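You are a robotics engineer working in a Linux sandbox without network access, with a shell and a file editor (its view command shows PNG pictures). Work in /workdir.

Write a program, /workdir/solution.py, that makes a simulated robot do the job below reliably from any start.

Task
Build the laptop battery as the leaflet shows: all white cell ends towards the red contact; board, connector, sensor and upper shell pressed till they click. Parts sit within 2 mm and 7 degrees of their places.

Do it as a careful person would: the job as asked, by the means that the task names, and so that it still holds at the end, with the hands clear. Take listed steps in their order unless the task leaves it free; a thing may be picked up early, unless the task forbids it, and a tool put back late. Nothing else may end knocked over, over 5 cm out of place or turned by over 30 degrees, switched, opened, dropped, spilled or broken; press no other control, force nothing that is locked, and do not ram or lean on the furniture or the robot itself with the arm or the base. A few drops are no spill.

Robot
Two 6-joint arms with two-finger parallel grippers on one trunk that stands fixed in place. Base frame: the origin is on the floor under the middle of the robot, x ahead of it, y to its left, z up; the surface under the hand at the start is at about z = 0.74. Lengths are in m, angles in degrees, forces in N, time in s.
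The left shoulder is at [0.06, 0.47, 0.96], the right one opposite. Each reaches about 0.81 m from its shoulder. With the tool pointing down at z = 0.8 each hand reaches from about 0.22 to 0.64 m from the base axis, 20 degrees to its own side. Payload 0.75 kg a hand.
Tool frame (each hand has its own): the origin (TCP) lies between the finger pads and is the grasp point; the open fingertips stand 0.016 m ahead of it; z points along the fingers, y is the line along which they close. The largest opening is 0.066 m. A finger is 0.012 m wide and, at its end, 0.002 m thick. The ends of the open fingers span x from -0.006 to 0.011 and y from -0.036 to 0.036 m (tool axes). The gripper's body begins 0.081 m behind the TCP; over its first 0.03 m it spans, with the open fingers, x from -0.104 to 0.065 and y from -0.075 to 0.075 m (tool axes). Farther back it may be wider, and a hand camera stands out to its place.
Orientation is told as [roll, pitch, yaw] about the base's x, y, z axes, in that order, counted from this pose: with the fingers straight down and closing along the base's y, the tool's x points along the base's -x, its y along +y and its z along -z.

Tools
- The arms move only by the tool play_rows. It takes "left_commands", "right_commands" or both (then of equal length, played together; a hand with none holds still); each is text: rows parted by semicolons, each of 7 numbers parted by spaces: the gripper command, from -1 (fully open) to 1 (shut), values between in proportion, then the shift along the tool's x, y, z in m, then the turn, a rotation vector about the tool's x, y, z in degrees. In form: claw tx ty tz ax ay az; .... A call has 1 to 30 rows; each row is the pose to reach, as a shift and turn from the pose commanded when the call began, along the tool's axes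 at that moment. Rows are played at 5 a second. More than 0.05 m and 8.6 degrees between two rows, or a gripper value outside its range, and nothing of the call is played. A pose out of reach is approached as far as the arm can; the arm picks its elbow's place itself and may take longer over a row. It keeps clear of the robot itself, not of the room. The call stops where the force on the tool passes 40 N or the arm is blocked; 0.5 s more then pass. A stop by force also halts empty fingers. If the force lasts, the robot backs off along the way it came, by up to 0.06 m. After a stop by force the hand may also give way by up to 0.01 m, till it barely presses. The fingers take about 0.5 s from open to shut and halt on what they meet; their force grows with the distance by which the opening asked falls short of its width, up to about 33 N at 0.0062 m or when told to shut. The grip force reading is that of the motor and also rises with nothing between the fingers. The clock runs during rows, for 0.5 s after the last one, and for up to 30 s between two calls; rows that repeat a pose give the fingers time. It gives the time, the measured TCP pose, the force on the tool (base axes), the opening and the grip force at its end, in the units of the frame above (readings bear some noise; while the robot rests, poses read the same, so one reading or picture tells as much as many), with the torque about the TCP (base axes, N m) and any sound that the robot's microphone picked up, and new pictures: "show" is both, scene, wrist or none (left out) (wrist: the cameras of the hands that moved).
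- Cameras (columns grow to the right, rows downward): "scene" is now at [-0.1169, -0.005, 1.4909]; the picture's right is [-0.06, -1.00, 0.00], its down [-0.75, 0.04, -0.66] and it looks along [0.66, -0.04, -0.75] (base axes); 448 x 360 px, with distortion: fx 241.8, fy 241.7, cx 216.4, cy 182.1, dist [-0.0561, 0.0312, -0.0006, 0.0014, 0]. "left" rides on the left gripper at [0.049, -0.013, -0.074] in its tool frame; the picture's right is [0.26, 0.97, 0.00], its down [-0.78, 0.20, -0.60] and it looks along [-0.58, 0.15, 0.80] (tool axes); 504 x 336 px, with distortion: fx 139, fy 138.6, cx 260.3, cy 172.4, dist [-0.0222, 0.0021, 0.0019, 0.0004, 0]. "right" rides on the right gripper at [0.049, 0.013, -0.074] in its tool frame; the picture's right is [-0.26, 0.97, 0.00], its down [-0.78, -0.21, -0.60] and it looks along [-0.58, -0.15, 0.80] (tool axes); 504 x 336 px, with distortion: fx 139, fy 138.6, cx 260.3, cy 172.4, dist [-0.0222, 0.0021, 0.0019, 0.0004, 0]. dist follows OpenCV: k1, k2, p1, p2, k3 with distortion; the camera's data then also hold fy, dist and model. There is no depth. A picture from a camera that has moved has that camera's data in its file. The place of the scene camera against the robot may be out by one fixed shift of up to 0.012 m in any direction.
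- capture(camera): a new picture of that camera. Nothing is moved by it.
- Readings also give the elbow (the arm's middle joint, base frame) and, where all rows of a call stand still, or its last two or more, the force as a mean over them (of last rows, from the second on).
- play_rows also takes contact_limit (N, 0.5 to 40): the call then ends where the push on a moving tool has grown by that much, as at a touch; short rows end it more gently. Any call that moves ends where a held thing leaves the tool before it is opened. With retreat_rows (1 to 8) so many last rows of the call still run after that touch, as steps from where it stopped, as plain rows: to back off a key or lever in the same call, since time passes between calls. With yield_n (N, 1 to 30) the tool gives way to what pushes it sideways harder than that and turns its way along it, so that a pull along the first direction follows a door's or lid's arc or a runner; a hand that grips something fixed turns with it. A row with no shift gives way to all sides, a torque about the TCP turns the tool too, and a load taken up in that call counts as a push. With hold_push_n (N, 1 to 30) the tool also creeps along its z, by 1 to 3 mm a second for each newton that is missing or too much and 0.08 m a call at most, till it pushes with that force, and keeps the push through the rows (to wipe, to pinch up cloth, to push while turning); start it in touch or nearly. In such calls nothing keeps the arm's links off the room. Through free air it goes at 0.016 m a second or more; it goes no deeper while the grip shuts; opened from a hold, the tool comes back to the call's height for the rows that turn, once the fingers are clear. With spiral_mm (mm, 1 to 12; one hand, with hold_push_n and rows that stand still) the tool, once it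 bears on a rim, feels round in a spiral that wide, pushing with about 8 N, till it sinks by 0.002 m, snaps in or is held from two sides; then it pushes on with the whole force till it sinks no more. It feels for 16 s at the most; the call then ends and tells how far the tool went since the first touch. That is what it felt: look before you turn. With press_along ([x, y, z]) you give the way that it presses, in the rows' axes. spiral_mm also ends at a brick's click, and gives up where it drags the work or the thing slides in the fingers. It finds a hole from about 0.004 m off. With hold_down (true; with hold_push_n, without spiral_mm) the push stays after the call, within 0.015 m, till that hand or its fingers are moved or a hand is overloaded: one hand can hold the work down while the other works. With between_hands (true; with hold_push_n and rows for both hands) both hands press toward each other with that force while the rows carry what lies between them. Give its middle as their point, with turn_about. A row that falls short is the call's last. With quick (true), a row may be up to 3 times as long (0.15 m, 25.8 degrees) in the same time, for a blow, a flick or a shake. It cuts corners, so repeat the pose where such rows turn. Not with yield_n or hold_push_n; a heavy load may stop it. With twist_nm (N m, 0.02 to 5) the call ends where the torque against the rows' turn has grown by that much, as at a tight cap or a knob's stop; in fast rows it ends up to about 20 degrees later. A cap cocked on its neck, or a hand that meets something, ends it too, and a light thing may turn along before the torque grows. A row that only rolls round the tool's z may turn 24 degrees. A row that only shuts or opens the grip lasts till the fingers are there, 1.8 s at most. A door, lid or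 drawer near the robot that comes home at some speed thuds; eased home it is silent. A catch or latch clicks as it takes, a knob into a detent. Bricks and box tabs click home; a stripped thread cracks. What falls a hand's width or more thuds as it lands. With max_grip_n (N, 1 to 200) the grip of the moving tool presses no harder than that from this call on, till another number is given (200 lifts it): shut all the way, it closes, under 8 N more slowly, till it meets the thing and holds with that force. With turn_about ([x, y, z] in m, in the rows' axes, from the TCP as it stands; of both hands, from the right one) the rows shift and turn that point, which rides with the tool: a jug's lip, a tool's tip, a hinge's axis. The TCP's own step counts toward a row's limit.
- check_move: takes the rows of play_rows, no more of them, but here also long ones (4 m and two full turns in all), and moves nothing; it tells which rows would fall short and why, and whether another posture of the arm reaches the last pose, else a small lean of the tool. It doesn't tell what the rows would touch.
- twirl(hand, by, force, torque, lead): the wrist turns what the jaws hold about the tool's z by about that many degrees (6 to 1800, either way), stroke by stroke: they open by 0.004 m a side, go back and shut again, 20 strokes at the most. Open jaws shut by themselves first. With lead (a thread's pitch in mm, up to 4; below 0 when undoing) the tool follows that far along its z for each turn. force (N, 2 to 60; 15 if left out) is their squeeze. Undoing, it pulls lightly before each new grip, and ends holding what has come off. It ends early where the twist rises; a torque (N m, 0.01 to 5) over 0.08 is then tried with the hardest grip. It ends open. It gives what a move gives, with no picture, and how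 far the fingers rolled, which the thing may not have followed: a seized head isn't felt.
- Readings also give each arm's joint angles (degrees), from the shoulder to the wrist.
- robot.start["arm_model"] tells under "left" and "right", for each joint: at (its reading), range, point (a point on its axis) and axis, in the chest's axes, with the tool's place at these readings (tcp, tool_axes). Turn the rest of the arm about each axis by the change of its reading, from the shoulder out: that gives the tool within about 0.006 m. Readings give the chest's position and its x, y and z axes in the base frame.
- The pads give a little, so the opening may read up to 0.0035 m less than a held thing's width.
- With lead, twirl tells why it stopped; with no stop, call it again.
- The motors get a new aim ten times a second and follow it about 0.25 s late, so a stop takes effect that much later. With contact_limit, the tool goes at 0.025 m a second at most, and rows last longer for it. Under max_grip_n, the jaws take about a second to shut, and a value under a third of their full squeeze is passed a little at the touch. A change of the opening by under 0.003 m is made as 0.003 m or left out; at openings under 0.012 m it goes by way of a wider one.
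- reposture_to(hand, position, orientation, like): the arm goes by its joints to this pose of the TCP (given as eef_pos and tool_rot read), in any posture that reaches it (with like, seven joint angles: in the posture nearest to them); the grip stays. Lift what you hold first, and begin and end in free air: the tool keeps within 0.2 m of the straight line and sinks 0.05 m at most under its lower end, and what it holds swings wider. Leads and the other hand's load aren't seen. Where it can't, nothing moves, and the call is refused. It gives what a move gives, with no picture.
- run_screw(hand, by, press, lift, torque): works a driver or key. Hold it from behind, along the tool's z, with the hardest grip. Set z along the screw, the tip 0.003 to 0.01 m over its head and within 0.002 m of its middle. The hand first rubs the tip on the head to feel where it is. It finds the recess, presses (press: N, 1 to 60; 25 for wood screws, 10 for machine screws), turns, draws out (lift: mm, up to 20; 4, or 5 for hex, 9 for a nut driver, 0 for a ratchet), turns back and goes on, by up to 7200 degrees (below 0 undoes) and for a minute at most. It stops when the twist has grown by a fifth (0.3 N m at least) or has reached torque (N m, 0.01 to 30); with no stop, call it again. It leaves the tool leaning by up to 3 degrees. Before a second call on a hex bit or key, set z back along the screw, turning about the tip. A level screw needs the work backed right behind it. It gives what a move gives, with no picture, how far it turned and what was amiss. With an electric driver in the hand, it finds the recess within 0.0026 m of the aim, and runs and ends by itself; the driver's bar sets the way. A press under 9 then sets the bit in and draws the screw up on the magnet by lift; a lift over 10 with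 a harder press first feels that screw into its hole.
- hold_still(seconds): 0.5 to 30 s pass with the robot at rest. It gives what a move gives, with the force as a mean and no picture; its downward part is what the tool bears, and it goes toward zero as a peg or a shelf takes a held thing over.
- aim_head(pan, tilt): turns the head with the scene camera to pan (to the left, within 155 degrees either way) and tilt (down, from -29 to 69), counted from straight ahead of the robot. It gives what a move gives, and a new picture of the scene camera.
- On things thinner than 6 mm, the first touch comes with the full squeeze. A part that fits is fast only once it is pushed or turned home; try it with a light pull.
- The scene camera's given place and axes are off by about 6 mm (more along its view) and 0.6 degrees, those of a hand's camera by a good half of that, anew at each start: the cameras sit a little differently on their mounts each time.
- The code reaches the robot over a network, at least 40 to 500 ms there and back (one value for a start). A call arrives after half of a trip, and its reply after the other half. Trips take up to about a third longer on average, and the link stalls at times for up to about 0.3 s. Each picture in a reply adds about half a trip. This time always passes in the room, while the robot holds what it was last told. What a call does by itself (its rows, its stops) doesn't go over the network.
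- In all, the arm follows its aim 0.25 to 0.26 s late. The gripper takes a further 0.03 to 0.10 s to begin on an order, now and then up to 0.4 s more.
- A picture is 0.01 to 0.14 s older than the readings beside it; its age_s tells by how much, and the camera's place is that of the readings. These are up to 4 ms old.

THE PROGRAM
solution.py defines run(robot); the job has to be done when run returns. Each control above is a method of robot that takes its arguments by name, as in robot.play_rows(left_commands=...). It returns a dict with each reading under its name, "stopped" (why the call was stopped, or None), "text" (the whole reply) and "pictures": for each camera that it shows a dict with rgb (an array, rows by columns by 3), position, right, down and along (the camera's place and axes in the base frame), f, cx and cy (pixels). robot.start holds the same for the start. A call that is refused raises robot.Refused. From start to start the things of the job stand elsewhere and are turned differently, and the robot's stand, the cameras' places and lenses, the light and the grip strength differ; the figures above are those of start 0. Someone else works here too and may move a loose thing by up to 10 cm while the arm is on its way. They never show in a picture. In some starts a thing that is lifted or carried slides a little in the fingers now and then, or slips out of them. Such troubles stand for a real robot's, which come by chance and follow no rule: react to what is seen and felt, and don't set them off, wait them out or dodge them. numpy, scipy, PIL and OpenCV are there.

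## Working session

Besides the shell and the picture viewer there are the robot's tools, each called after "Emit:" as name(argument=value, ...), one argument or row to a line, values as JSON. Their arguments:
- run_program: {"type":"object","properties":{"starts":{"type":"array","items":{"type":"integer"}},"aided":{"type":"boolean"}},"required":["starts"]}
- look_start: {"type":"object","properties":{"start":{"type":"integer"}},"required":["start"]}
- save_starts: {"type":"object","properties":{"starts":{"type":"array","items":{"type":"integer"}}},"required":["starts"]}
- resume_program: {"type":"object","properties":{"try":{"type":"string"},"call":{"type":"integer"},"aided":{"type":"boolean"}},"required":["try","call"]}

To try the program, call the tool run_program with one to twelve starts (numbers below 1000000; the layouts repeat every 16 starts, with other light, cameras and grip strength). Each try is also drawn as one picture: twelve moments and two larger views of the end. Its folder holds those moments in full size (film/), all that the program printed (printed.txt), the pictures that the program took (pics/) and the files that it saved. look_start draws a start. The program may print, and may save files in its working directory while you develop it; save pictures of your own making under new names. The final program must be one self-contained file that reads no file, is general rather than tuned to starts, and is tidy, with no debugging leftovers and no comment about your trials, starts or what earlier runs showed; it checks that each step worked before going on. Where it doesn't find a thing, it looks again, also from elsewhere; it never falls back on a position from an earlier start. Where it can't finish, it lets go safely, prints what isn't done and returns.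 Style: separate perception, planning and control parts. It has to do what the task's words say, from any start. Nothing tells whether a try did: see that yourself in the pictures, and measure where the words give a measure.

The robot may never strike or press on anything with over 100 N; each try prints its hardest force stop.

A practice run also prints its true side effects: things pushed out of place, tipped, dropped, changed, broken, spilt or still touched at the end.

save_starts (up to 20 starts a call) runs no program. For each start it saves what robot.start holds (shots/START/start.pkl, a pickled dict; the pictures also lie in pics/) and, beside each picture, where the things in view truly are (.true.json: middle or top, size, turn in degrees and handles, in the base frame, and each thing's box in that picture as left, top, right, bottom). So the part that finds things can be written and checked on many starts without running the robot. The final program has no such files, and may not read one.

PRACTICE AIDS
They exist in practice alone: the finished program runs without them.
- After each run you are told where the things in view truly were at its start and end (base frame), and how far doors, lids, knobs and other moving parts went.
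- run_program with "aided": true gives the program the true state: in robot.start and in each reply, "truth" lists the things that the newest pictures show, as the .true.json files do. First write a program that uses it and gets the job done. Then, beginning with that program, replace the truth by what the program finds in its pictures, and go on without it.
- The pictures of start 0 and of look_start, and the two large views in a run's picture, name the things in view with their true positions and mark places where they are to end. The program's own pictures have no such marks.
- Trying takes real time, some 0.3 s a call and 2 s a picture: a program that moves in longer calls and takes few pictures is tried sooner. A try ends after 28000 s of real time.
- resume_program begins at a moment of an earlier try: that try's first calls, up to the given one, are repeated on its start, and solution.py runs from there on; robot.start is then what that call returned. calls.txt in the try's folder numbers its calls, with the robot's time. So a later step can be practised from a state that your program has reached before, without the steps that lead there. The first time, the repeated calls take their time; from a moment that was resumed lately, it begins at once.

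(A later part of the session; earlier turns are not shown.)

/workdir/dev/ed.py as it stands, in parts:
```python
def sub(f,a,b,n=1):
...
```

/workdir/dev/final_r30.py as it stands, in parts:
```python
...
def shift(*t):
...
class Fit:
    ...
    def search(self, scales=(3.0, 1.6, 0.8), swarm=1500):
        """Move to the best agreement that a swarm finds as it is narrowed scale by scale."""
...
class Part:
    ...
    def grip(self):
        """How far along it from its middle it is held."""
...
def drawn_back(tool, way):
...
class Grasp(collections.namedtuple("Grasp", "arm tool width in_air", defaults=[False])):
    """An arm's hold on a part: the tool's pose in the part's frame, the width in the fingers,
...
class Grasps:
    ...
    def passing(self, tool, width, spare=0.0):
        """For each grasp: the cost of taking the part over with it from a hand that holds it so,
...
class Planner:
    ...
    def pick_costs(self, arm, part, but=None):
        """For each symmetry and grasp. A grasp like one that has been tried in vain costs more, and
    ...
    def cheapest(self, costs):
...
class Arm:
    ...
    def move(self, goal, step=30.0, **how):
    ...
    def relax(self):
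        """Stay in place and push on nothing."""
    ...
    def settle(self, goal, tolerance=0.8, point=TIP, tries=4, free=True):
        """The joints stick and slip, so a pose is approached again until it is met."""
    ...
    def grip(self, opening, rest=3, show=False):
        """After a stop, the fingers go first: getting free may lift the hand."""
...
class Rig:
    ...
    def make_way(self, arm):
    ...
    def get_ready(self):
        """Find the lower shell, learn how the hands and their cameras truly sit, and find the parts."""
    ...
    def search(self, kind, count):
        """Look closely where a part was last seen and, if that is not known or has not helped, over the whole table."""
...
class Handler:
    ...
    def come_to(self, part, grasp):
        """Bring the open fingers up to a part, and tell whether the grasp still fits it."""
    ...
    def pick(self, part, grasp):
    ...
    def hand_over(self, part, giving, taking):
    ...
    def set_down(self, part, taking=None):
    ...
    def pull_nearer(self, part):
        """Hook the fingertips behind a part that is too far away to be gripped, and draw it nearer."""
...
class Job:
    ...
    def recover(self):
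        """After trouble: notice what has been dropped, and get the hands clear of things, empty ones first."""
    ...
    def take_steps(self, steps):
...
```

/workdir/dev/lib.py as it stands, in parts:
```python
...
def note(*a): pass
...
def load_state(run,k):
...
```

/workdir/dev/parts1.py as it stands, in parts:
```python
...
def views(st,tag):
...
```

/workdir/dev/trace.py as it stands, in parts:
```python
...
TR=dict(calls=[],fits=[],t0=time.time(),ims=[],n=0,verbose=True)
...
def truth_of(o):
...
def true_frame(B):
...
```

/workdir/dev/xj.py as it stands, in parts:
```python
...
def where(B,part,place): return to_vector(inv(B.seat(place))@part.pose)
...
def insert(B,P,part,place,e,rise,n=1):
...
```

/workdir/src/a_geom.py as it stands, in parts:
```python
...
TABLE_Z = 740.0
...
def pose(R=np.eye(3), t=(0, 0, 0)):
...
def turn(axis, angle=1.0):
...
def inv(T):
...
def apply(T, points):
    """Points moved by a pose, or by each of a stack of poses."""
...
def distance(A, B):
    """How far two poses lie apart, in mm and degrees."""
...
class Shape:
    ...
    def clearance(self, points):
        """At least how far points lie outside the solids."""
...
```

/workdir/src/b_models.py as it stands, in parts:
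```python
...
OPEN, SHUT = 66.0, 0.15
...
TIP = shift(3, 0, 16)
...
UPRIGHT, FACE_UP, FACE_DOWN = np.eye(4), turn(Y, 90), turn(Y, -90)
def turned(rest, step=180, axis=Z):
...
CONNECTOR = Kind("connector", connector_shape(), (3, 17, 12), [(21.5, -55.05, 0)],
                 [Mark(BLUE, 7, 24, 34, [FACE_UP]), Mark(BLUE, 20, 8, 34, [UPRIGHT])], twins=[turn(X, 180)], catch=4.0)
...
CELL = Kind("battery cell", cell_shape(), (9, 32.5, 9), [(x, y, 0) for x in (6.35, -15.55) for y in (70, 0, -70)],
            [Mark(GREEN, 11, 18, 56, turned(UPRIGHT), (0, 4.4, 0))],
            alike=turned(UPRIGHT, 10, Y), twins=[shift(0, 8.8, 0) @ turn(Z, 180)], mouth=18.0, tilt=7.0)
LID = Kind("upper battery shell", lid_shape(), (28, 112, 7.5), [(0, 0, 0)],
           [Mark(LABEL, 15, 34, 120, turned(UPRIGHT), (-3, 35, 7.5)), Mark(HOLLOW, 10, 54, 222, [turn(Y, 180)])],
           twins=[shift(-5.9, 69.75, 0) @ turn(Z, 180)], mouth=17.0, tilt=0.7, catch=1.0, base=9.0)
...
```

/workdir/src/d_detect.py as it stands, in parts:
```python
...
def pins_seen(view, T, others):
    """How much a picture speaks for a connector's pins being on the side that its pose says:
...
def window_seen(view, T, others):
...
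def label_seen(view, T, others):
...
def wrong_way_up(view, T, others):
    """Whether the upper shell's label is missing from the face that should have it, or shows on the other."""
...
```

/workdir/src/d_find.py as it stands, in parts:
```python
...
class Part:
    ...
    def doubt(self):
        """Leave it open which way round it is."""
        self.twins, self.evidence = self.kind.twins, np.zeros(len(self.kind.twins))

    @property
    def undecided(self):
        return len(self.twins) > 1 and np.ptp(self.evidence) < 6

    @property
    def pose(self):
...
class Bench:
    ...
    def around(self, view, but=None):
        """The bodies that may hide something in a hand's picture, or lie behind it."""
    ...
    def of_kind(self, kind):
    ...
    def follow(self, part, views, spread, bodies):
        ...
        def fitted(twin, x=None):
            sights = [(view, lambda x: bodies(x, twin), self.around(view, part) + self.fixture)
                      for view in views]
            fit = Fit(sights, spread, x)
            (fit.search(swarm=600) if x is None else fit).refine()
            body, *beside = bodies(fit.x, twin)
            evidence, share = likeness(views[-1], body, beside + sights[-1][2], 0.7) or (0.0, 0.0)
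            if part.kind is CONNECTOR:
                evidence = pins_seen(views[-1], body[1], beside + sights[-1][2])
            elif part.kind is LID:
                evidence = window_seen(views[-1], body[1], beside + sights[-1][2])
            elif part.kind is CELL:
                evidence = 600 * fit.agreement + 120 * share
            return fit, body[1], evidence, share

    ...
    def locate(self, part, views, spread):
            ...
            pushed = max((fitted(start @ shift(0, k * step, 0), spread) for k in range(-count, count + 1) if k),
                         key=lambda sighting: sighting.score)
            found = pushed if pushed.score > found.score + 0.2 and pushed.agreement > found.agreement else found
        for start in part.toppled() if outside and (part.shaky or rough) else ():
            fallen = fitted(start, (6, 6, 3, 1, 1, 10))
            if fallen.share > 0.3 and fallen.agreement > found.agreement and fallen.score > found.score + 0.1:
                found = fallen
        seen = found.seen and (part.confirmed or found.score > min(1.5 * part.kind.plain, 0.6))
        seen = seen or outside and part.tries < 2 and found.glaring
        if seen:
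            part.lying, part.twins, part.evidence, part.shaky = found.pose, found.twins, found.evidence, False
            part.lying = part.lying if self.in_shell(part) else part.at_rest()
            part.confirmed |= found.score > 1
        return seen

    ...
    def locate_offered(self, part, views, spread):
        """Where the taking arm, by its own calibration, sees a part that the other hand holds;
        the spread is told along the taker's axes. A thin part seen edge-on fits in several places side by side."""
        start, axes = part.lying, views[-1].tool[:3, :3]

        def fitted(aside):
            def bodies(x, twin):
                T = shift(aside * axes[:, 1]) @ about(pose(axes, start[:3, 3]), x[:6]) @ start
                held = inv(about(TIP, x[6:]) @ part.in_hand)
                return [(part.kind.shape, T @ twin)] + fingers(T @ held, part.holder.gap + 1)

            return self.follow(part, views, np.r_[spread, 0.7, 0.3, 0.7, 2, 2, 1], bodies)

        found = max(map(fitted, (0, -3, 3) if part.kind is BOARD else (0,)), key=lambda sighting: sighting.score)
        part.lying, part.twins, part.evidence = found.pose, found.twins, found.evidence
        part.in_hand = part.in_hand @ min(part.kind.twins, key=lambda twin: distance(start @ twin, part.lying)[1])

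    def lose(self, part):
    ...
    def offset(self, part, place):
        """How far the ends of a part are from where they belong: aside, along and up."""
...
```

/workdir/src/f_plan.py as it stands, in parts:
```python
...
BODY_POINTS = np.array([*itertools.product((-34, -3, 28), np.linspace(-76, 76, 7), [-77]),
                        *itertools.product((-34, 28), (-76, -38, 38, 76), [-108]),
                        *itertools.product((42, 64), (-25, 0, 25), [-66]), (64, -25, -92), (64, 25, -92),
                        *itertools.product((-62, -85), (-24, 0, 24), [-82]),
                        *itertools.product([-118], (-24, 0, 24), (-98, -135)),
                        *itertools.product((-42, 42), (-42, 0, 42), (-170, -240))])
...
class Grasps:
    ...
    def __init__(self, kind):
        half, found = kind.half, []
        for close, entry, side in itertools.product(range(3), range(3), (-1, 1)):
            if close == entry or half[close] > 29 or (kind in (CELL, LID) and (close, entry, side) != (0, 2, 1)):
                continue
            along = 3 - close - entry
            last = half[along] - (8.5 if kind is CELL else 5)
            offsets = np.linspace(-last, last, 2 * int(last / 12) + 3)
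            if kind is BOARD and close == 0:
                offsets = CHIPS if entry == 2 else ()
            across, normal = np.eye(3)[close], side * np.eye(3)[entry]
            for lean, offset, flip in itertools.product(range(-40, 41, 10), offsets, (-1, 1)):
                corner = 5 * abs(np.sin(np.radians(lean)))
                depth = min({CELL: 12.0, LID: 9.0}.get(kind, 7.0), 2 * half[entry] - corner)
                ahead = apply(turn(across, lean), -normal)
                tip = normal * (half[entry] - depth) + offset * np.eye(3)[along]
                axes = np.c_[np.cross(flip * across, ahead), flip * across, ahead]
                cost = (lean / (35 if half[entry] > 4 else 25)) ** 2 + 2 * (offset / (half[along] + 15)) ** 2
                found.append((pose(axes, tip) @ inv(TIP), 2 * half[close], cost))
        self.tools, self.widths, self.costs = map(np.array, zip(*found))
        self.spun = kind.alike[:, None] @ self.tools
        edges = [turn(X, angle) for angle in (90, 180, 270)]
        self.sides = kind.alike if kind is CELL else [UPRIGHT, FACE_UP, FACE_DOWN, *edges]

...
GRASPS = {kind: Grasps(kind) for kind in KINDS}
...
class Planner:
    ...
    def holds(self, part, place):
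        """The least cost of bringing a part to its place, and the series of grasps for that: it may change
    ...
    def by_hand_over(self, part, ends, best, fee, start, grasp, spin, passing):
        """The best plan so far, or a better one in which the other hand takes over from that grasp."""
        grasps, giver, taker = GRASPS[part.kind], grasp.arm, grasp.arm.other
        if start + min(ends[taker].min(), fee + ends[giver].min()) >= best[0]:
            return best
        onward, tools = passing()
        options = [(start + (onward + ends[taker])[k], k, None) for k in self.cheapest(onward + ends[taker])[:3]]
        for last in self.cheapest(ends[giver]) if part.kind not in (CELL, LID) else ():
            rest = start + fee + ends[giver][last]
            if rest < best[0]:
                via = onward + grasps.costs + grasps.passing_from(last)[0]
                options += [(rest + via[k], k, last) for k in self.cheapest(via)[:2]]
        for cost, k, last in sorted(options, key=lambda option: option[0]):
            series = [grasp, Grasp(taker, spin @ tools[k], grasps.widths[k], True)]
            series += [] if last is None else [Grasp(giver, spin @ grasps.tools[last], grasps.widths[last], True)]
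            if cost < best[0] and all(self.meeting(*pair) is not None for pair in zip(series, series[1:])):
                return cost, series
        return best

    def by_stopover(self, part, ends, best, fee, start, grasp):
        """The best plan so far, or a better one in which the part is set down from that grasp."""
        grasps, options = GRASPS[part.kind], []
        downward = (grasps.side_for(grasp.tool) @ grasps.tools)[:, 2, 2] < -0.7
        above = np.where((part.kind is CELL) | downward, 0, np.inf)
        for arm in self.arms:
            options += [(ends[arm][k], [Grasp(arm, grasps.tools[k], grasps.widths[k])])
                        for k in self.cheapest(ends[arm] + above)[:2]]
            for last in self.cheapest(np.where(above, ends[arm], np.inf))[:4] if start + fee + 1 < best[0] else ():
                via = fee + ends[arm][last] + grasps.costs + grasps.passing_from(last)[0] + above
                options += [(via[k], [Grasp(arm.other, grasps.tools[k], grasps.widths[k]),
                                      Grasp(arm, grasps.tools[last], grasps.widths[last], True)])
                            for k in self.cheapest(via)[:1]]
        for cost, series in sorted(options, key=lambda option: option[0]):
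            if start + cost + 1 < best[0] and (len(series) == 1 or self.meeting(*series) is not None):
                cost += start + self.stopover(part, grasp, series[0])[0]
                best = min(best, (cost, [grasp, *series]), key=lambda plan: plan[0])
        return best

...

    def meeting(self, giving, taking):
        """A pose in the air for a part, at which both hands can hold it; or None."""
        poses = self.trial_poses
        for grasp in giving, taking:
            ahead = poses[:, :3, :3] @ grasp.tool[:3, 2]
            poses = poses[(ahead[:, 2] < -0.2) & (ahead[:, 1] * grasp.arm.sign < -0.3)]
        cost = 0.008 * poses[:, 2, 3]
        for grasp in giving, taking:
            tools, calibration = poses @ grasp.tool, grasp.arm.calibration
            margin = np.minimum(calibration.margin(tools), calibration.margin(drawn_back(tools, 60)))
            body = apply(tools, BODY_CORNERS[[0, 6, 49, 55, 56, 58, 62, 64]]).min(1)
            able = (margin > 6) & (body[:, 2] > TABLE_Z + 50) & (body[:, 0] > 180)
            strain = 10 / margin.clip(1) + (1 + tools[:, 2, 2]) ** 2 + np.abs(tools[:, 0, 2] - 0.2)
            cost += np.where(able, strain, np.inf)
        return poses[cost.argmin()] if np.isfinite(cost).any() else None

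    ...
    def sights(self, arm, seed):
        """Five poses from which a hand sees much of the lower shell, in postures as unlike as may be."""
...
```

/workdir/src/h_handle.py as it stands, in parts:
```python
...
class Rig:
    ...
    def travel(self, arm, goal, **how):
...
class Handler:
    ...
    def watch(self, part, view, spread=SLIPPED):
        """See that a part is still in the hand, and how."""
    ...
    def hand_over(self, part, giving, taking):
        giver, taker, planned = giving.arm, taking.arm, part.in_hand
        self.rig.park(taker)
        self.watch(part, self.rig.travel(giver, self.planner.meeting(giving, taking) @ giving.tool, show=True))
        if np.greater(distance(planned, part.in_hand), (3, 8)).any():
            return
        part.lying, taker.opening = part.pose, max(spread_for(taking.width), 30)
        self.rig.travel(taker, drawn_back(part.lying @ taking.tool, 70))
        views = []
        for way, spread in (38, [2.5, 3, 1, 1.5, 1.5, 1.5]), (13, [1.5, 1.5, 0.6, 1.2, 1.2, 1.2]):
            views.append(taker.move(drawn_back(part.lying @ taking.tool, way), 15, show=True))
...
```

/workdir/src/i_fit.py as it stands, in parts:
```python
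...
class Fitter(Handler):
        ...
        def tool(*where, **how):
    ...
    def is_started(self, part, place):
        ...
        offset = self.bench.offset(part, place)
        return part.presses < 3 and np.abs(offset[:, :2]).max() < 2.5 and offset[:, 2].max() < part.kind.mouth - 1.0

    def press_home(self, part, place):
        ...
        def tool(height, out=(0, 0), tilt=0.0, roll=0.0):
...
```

View /workdir/v/a.png

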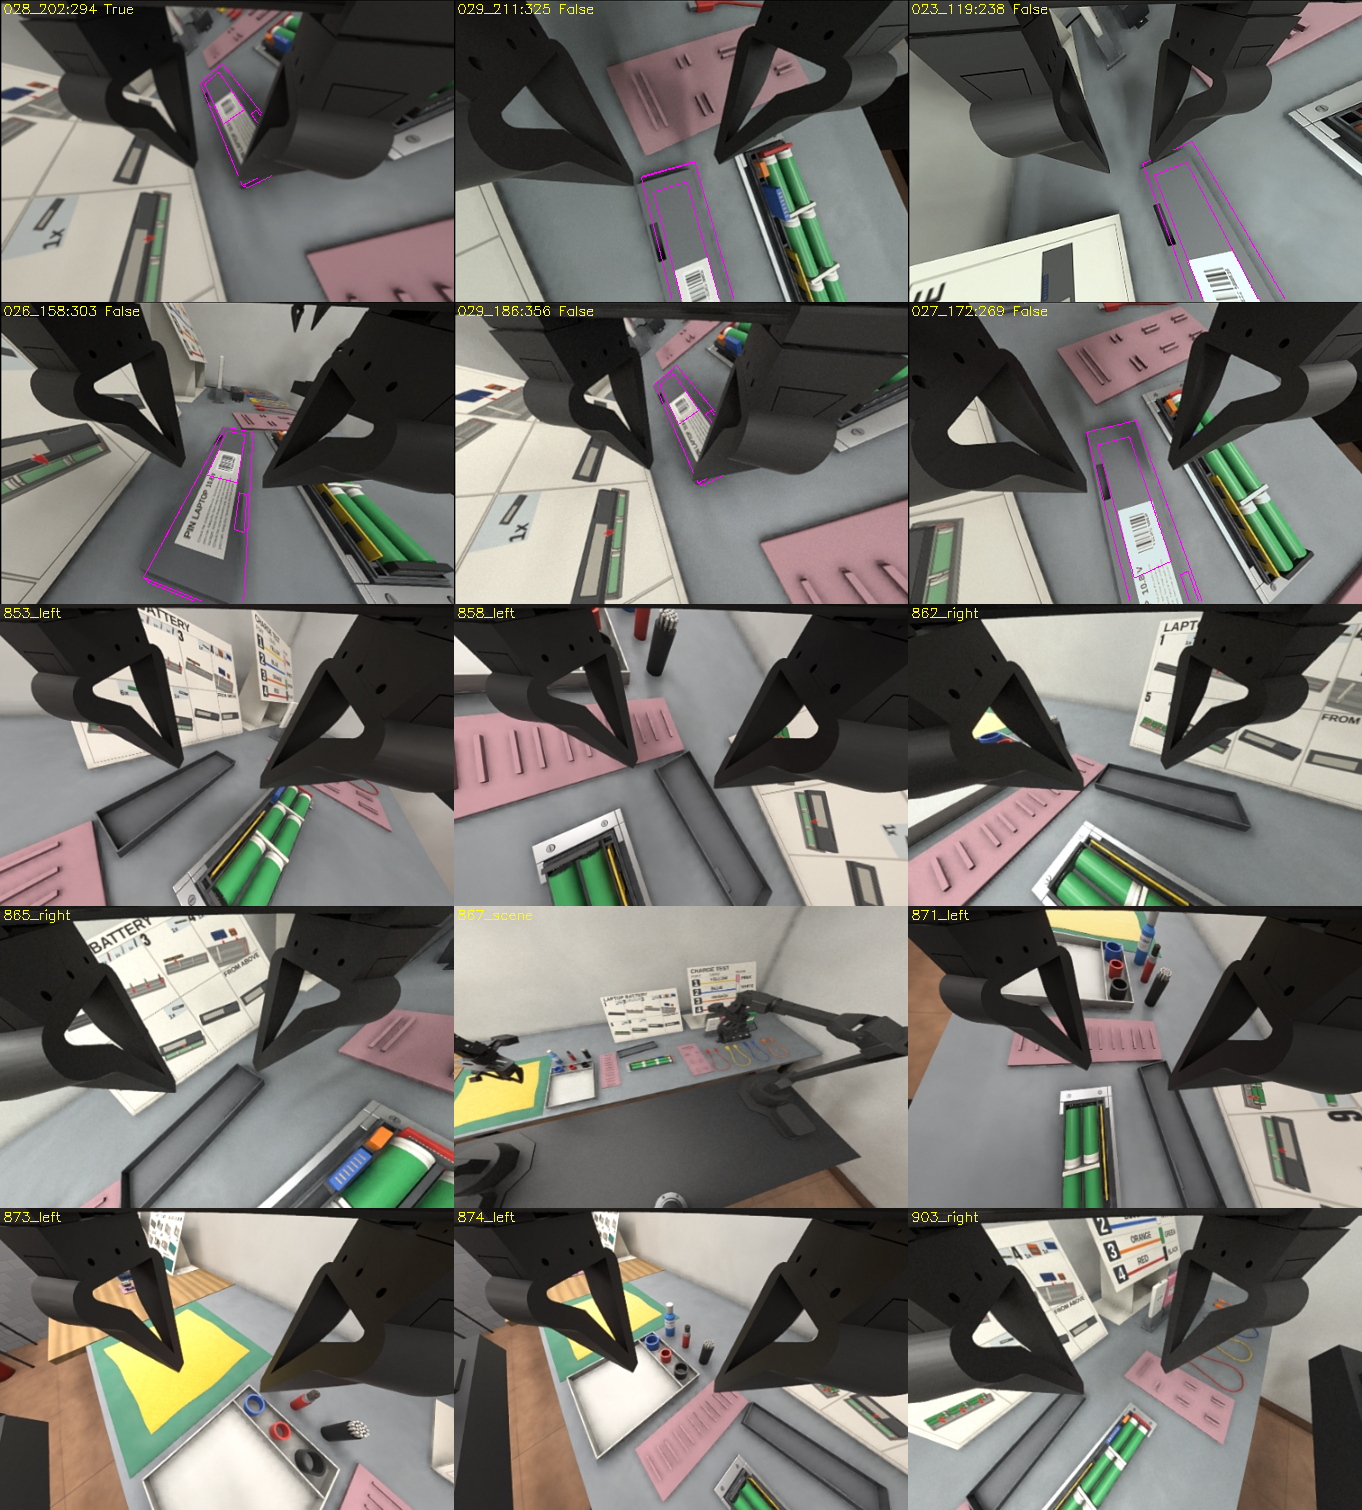

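```bash
cd /workdir; python3 - <<'E'
import sys; sys.path.insert(0,'dev')
from ed import *
sub('d_find.py','''        """Leave it open which way round it is."""
        self.twins, self.evidence = self.kind.twins, np.zeros(len(self.kind.twins))
''','''        """Leave it open which way round it is."""
        self.twins = np.array(turned(UPRIGHT)) if self.upturned else self.kind.twins
        self.evidence = np.zeros(len(self.twins))

    @property
    def upturned(self):
        return self.kind is LID and self.pose[2, 2] < 0
''')
sub('d_find.py','''            if part.kind is CONNECTOR:
                evidence = pins_seen(views[-1], body[1], beside + sights[-1][2])
            elif part.kind is LID:
                evidence = window_seen(views[-1], body[1], beside + sights[-1][2])
''','''            seen_as = views[-1], body[1], beside + sights[-1][2]
            if part.kind is CONNECTOR:
                evidence = pins_seen(*seen_as)
            elif part.kind is LID:
                evidence = 120 * window_seen(*seen_as) + 150 * label_seen(*seen_as)
''')
sub('d_find.py','''        seen = seen or outside and part.tries < 2 and found.glaring
''','''        seen = seen or outside and part.tries < 2 and found.glaring
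        if kind is LID and wrong_way_up(views[-1], found.pose, self.around(views[-1], part)):
            return False
''')
sub('d_find.py','''        part.lying, part.twins, part.evidence = found.pose, found.twins, found.evidence
        part.in_hand = part.in_hand @ min(part.kind.twins, key=lambda twin: distance(start @ twin, part.lying)[1])
''','''        part.in_hand = part.in_hand @ min(part.twins, key=lambda twin: distance(start @ twin, found.pose)[1])
        part.lying, part.twins, part.evidence = found.pose, found.twins, found.evidence
''')
sub('f_plan.py','''            if close == entry or half[close] > 29 or (kind in (CELL, LID) and (close, entry, side) != (0, 2, 1)):
                continue
''','''            if close == entry or half[close] > 29:
                continue
            if kind in (CELL, LID) and (close, entry) != (0, 2) or kind is CELL and side < 0:
                continue
''')
sub('f_plan.py','self.meeting(*pair)','self.meeting(part, *pair)')
sub('f_plan.py','self.meeting(*series)','self.meeting(part, *series)')
sub('f_plan.py','def meeting(self, giving, taking):','def meeting(self, part, giving, taking):')
sub('f_plan.py','''        cost = 0.008 * poses[:, 2, 3]
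''','''        poses = poses[apply(poses, part.kind.cloud)[..., 2].min(1) > TABLE_Z + 0.6 * part.kind.half[1]]
        cost = 0.008 * poses[:, 2, 3]
''')
sub('h_handle.py','''        self.watch(part, self.rig.travel(giver, self.planner.meeting(giving, taking) @ giving.tool, show=True))
''','''        self.watch(part, self.rig.travel(giver, self.planner.meeting(part, giving, taking) @ giving.tool, show=True))
''')
sub('i_fit.py','''        return part.presses < 3 and np.abs(offset[:, :2]).max() < 2.5 and offset[:, 2].max() < part.kind.mouth - 1.0
''','''        inside = np.abs(offset[:, :2]).max() < 2.5 and offset[:, 2].max() < part.kind.mouth - 1.0
        return inside and part.presses < 3 and not part.upturned
''')
E
sed -n '/^def turned/,/^$/p' src/b_models.py; sed -n '/^def apply/,/^$/p' src/a_geom.py; dev/build
cat > dev/t_flip.py <<'E'
from lib import *
import time
for run in '029_start192 029_start186 029_start235 029_start226 029_start184 029_start196 029_start189'.split():
    B,arms,pl=load_state(run,13); lid=B.of_kind(LID)[0]; place=LID.places[0]
    for flip in False,True:
        if flip: lid.lying=lid.lying@turn(Y,180); lid.doubt()
        t=time.time(); cost,series=pl.holds(lid,place)
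        s='%s %s %.1f %.1fs'%(run,flip,cost,time.time()-t)
        for g in series or ():
            s+=' | %s air %s at %s lean %s'%(g.arm.side,g.in_air,(g.tool@TIP)[:3,3].round(),g.tool[:3,2].round(2))
        if series and len(series)>1 and series[1].in_air:
            M=pl.meeting(lid,*series[:2]); s+='\n      meet %s y axis %s'%(M[:3,3].round(),M[:3,1].round(2))
            s+=' body to lid '+str([clearance(apply(g.tool,BODY_POINTS),[(LID.solid,UPRIGHT)]).round() for g in series[:2]])
        print(s,flush=True)
E
dev/py dev/t_flip.py
```

```text
def turned(rest, step=180, axis=Z):
    return [turn(axis, angle) @ rest for angle in range(0, 360, step)]

def apply(T, points):
    """Points moved by a pose, or by each of a stack of poses."""
    offset = T[:3, 3] if T.ndim == 2 else T[..., None, :3, 3]
    return np.asarray(points, float) @ np.swapaxes(T[..., :3, :3], -1, -2) + offset

029_start192 False 5.4 0.1s | right air False at [  0. -95.  -2.] lean [ 0.    0.17 -0.98]
029_start192 True 13.3 1.9s | right air False at [  0. -95.   2.] lean [0.   0.17 0.98] | right air False at [  0. -36.   2.] lean [ 0.   -0.64  0.77] | left air True at [ 0. 24. -2.] lean [ 0.   -0.17 -0.98]
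029_start186 False inf 0.1s
029_start186 True inf 0.1s
029_start235 False 5.1 0.1s | left air False at [ 0. 71. -2.] lean [ 0.   -0.34 -0.94]
029_start235 True 13.2 1.8s | left air False at [ 0. 83.  2.] lean [ 0.   -0.34  0.94] | left air False at [0. 0. 2.] lean [0.   0.34 0.94] | right air True at [  0. -48.  -2.] lean [ 0.    0.5  -0.87]
029_start226 False 1.6 0.1s | right air False at [  0. -24.  -2.] lean [ 0.    0.17 -0.98]
029_start226 True 10.4 2.0s | right air False at [  0. -24.   2.] lean [0.   0.17 0.98] | right air False at [  0. -12.   2.] lean [ 0.   -0.5   0.87] | left air True at [ 0. 48. -2.] lean [ 0.   -0.34 -0.94]
029_start184 False 8.0 1.4s | right air False at [ 0. 95. -2.] lean [ 0.   -0.34 -0.94] | right air False at [  0. -12.  -2.] lean [ 0.  0. -1.]
029_start184 True 12.1 0.3s | left air False at [  0. -83.   2.] lean [0.   0.64 0.77] | right air True at [ 0.  0. -2.] lean [ 0.    0.17 -0.98]
      meet [414.  47. 921.] y axis [-0.03 -0.03 -1.  ] body to lid [np.float64(30.0), np.float64(30.0)]
029_start196 False 0.8 0.1s | left air False at [ 0.  0. -2.] lean [ 0.  0. -1.]
029_start196 True 11.3 0.3s | right air False at [ 0. 36.  2.] lean [ 0.   -0.34  0.94] | left air True at [  0. -12.  -2.] lean [ 0.   -0.5  -0.87]
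      meet [374.  18. 922.] y axis [-0.01  0.19  0.98] body to lid [np.float64(30.0), np.float64(30.0)]
029_start189 False 3.4 0.1s | right air False at [  0. -48.  -2.] lean [ 0.    0.34 -0.94]
029_start189 True 11.9 1.7s | right air False at [  0. -48.   2.] lean [0.   0.34 0.94] | right air False at [  0. -24.   2.] lean [ 0.   -0.64  0.77] | left air True at [ 0. 36. -2.] lean [ 0.   -0.17 -0.98]
```

```bash
cd /workdir; cat > dev/x_flip.py <<'E'

STEP_LIMIT=700
def lid_truth(arm,tag):
    v=arm.run([],0,show=True) if 0 else arm.robot.capture(camera=arm.side)
    ts=[t for t in truth_of(v) if t['name']==LID.name]; B=TR['job'].bench; F=true_frame(B); out=None
    if ts:
        t=ts[0]; c=apply(F,np.array(t['centre'])*1000); out=t['tilt']
        note('   LID',tag,c,'yaw',t['yaw'],'tilt',t['tilt'],'tip',(arm.tool@TIP)[:3,3],'gap %.1f F %.0f'%(arm.gap,arm.force))
    return out
def trial(job,lid,off,down):
    H,P,rig=job.hands,job.planner,job.rig
    cost,series=P.holds(lid,LID.places[0])
    if series is None: return H.pull_nearer(lid)
    g=series[0]; arm=g.arm; rig.make_way(arm)
    if not H.come_to(lid,g): return
    goal=shift(0,0,-down)@lid.lying@shift(off,0,0)@g.tool
    note('TRIAL off',off,'down',down,arm.side,(g.tool@TIP)[:3,3],g.tool[:3,2])
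    lid.shaky=True
    try:
        arm.settle(drawn_back(goal,11),1.0); arm.move(goal,5,free=False); arm.settle(goal,1.2,tries=2,free=False)
        miss=arm.miss(goal); note('miss',miss); lid_truth(arm,'at goal')
        if np.linalg.norm(miss)<4.5:
            if miss[2]<-.8: arm.relax()
            arm.grip(0,5); lid_truth(arm,'shut')
    except Trouble as t: note('TROUBLE',t)
    with contextlib.suppress(Trouble):
        arm.grip(min(arm.gap + 8, OPEN) if arm.gap > SHUT and arm.opening == 0 else arm.opening)
        arm.move(drawn_back(arm.tool, 40), 8, free=False); return lid_truth(arm,'back')
def flip_it(job,lid):
    H,P=job.hands,job.planner; G=GRASPS[LID]
    for _ in range(12):
        try:
            if not lid.holder:
                best=None
                for arm in job.rig.arms:
                    costs=P.pick_costs(arm,lid)[0]
                    for k in P.cheapest(costs+np.where(abs(G.tools[:,1,2])<.3,9,0))[:3]:
                        if best is None or costs[k]<best[0]: best=costs[k],Grasp(arm,G.tools[k],56.)
                if best is None: H.pull_nearer(lid)
                else: H.pick(lid,best[1])
            elif inv(lid.in_hand)[2,2]<0:
                held=Grasp(lid.holder,inv(lid.in_hand),56.); cost,tools=G.passing(held.tool,56.)
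                for k in P.cheapest(np.where(G.tools[:,2,2]>0,cost+G.costs,np.inf)):
                    take=Grasp(held.arm.other,tools[k],56.,True)
                    if P.meeting(lid,held,take) is not None: H.hand_over(lid,held,take); break
                else: note('NO MEETING'); H.set_down(lid)
            else:
                H.set_down(lid); return True
        except Trouble as t:
            note('TROUBLE',t); job.recover()
            if lid not in job.bench.parts: return
def dev_start(job):
    def work():
        job.rig.get_ready(); B=job.bench; TR['t_step']=TR['t']; place=LID.places[0]; flipped=False
        rng=np.random.default_rng(int(abs(job.rig.robot.start['left_eef_pos'][0])*1e4))
        for n in range(5):
            try:
                if not B.of_kind(LID): job.rig.search(LID,0)
                if not B.of_kind(LID) or B.of_kind(LID)[0].upturned: flipped=True; break
                tilt=trial(job,B.of_kind(LID)[0],round(rng.choice((-1,1))*rng.uniform(3.5,8),1),round(rng.uniform(0,4),1))
                if tilt and tilt>100: note('FLIPPED'); flipped=True; break
            except Trouble as t: note('TROUBLE',t); job.recover()
        if not flipped:
            if not B.of_kind(LID): job.rig.search(LID,0)
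            lid=B.of_kind(LID)[0]; note('=== FLIP IT'); note('flipped',flip_it(job,lid))
            if lid in B.parts and not lid.holder:
                lid.lying=lid.lying@turn(Y,180) if lid.upturned else lid.lying
                lid.doubt()
        job.take_steps(job.steps[-1:])
    job.work=work
E
dev/build dev/x_flip.py
```

```text
(no output)
```

```bash
cd /workdir; ls; ls runs | tail -15; cat dev/x_flip.py; wc -l src/*.py
```

```text
__pycache__
bak
dev
pics
runs
shots
solution.py
src
start0
v
029_start211
029_start226
029_start235
030_start248
030_start249
030_start250
030_start251
030_start252
030_start253
030_start254
030_start255
030_start256
030_start257
030_start258
030_start259

STEP_LIMIT=700
def lid_truth(arm,tag):
    v=arm.run([],0,show=True) if 0 else arm.robot.capture(camera=arm.side)
    ts=[t for t in truth_of(v) if t['name']==LID.name]; B=TR['job'].bench; F=true_frame(B); out=None
    if ts:
        t=ts[0]; c=apply(F,np.array(t['centre'])*1000); out=t['tilt']
        note('   LID',tag,c,'yaw',t['yaw'],'tilt',t['tilt'],'tip',(arm.tool@TIP)[:3,3],'gap %.1f F %.0f'%(arm.gap,arm.force))
    return out
def trial(job,lid,off,down):
    H,P,rig=job.hands,job.planner,job.rig
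    cost,series=P.holds(lid,LID.places[0])
    if series is None: return H.pull_nearer(lid)
    g=series[0]; arm=g.arm; rig.make_way(arm)
    if not H.come_to(lid,g): return
    goal=shift(0,0,-down)@lid.lying@shift(off,0,0)@g.tool
    note('TRIAL off',off,'down',down,arm.side,(g.tool@TIP)[:3,3],g.tool[:3,2])
    lid.shaky=True
    try:
        arm.settle(drawn_back(goal,11),1.0); arm.move(goal,5,free=False); arm.settle(goal,1.2,tries=2,free=False)
        miss=arm.miss(goal); note('miss',miss); lid_truth(arm,'at goal')
        if np.linalg.norm(miss)<4.5:
            if miss[2]<-.8: arm.relax()
            arm.grip(0,5); lid_truth(arm,'shut')
    except Trouble as t: note('TROUBLE',t)
    with contextlib.suppress(Trouble):
        arm.grip(min(arm.gap + 8, OPEN) if arm.gap > SHUT and arm.opening == 0 else arm.opening)
        arm.move(drawn_back(arm.tool, 40), 8, free=False); return lid_truth(arm,'back')
def flip_it(job,lid):
    H,P=job.hands,job.planner; G=GRASPS[LID]
    for _ in range(12):
        try:
            if not lid.holder:
                best=None
                for arm in job.rig.arms:
                    costs=P.pick_costs(arm,lid)[0]
                    for k in P.cheapest(costs+np.where(abs(G.tools[:,1,2])<.3,9,0))[:3]:
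                        if best is None or costs[k]<best[0]: best=costs[k],Grasp(arm,G.tools[k],56.)
                if best is None: H.pull_nearer(lid)
                else: H.pick(lid,best[1])
            elif inv(lid.in_hand)[2,2]<0:
                held=Grasp(lid.holder,inv(lid.in_hand),56.); cost,tools=G.passing(held.tool,56.)
                for k in P.cheapest(np.where(G.tools[:,2,2]>0,cost+G.costs,np.inf)):
                    take=Grasp(held.arm.other,tools[k],56.,True)
                    if P.meeting(lid,held,take) is not None: H.hand_over(lid,held,take); break
                else: note('NO MEETING'); H.set_down(lid)
            else:
                H.set_down(lid); return True
        except Trouble as t:
            note('TROUBLE',t); job.recover()
            if lid not in job.bench.parts: return
def dev_start(job):
    def work():
        job.rig.get_ready(); B=job.bench; TR['t_step']=TR['t']; place=LID.places[0]; flipped=False
        rng=np.random.default_rng(int(abs(job.rig.robot.start['left_eef_pos'][0])*1e4))
        for n in range(5):
            try:
                if not B.of_kind(LID): job.rig.search(LID,0)
                if not B.of_kind(LID) or B.of_kind(LID)[0].upturned: flipped=True; break
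                tilt=trial(job,B.of_kind(LID)[0],round(rng.choice((-1,1))*rng.uniform(3.5,8),1),round(rng.uniform(0,4),1))
                if tilt and tilt>100: note('FLIPPED'); flipped=True; break
            except Trouble as t: note('TROUBLE',t); job.recover()
        if not flipped:
            if not B.of_kind(LID): job.rig.search(LID,0)
            lid=B.of_kind(LID)[0]; note('=== FLIP IT'); note('flipped',flip_it(job,lid))
            if lid in B.parts and not lid.holder:
                lid.lying=lid.lying@turn(Y,180) if lid.upturned else lid.lying
                lid.doubt()
        job.take_steps(job.steps[-1:])
    job.work=work
   180 src/a_geom.py
   182 src/b_models.py
   275 src/c_fit.py
   299 src/d_detect.py
   378 src/d_find.py
   144 src/e_kin.py
   513 src/f_plan.py
   164 src/g_arm.py
   307 src/h_handle.py
   279 src/i_fit.py
   145 src/j_job.py
  2866 total
```

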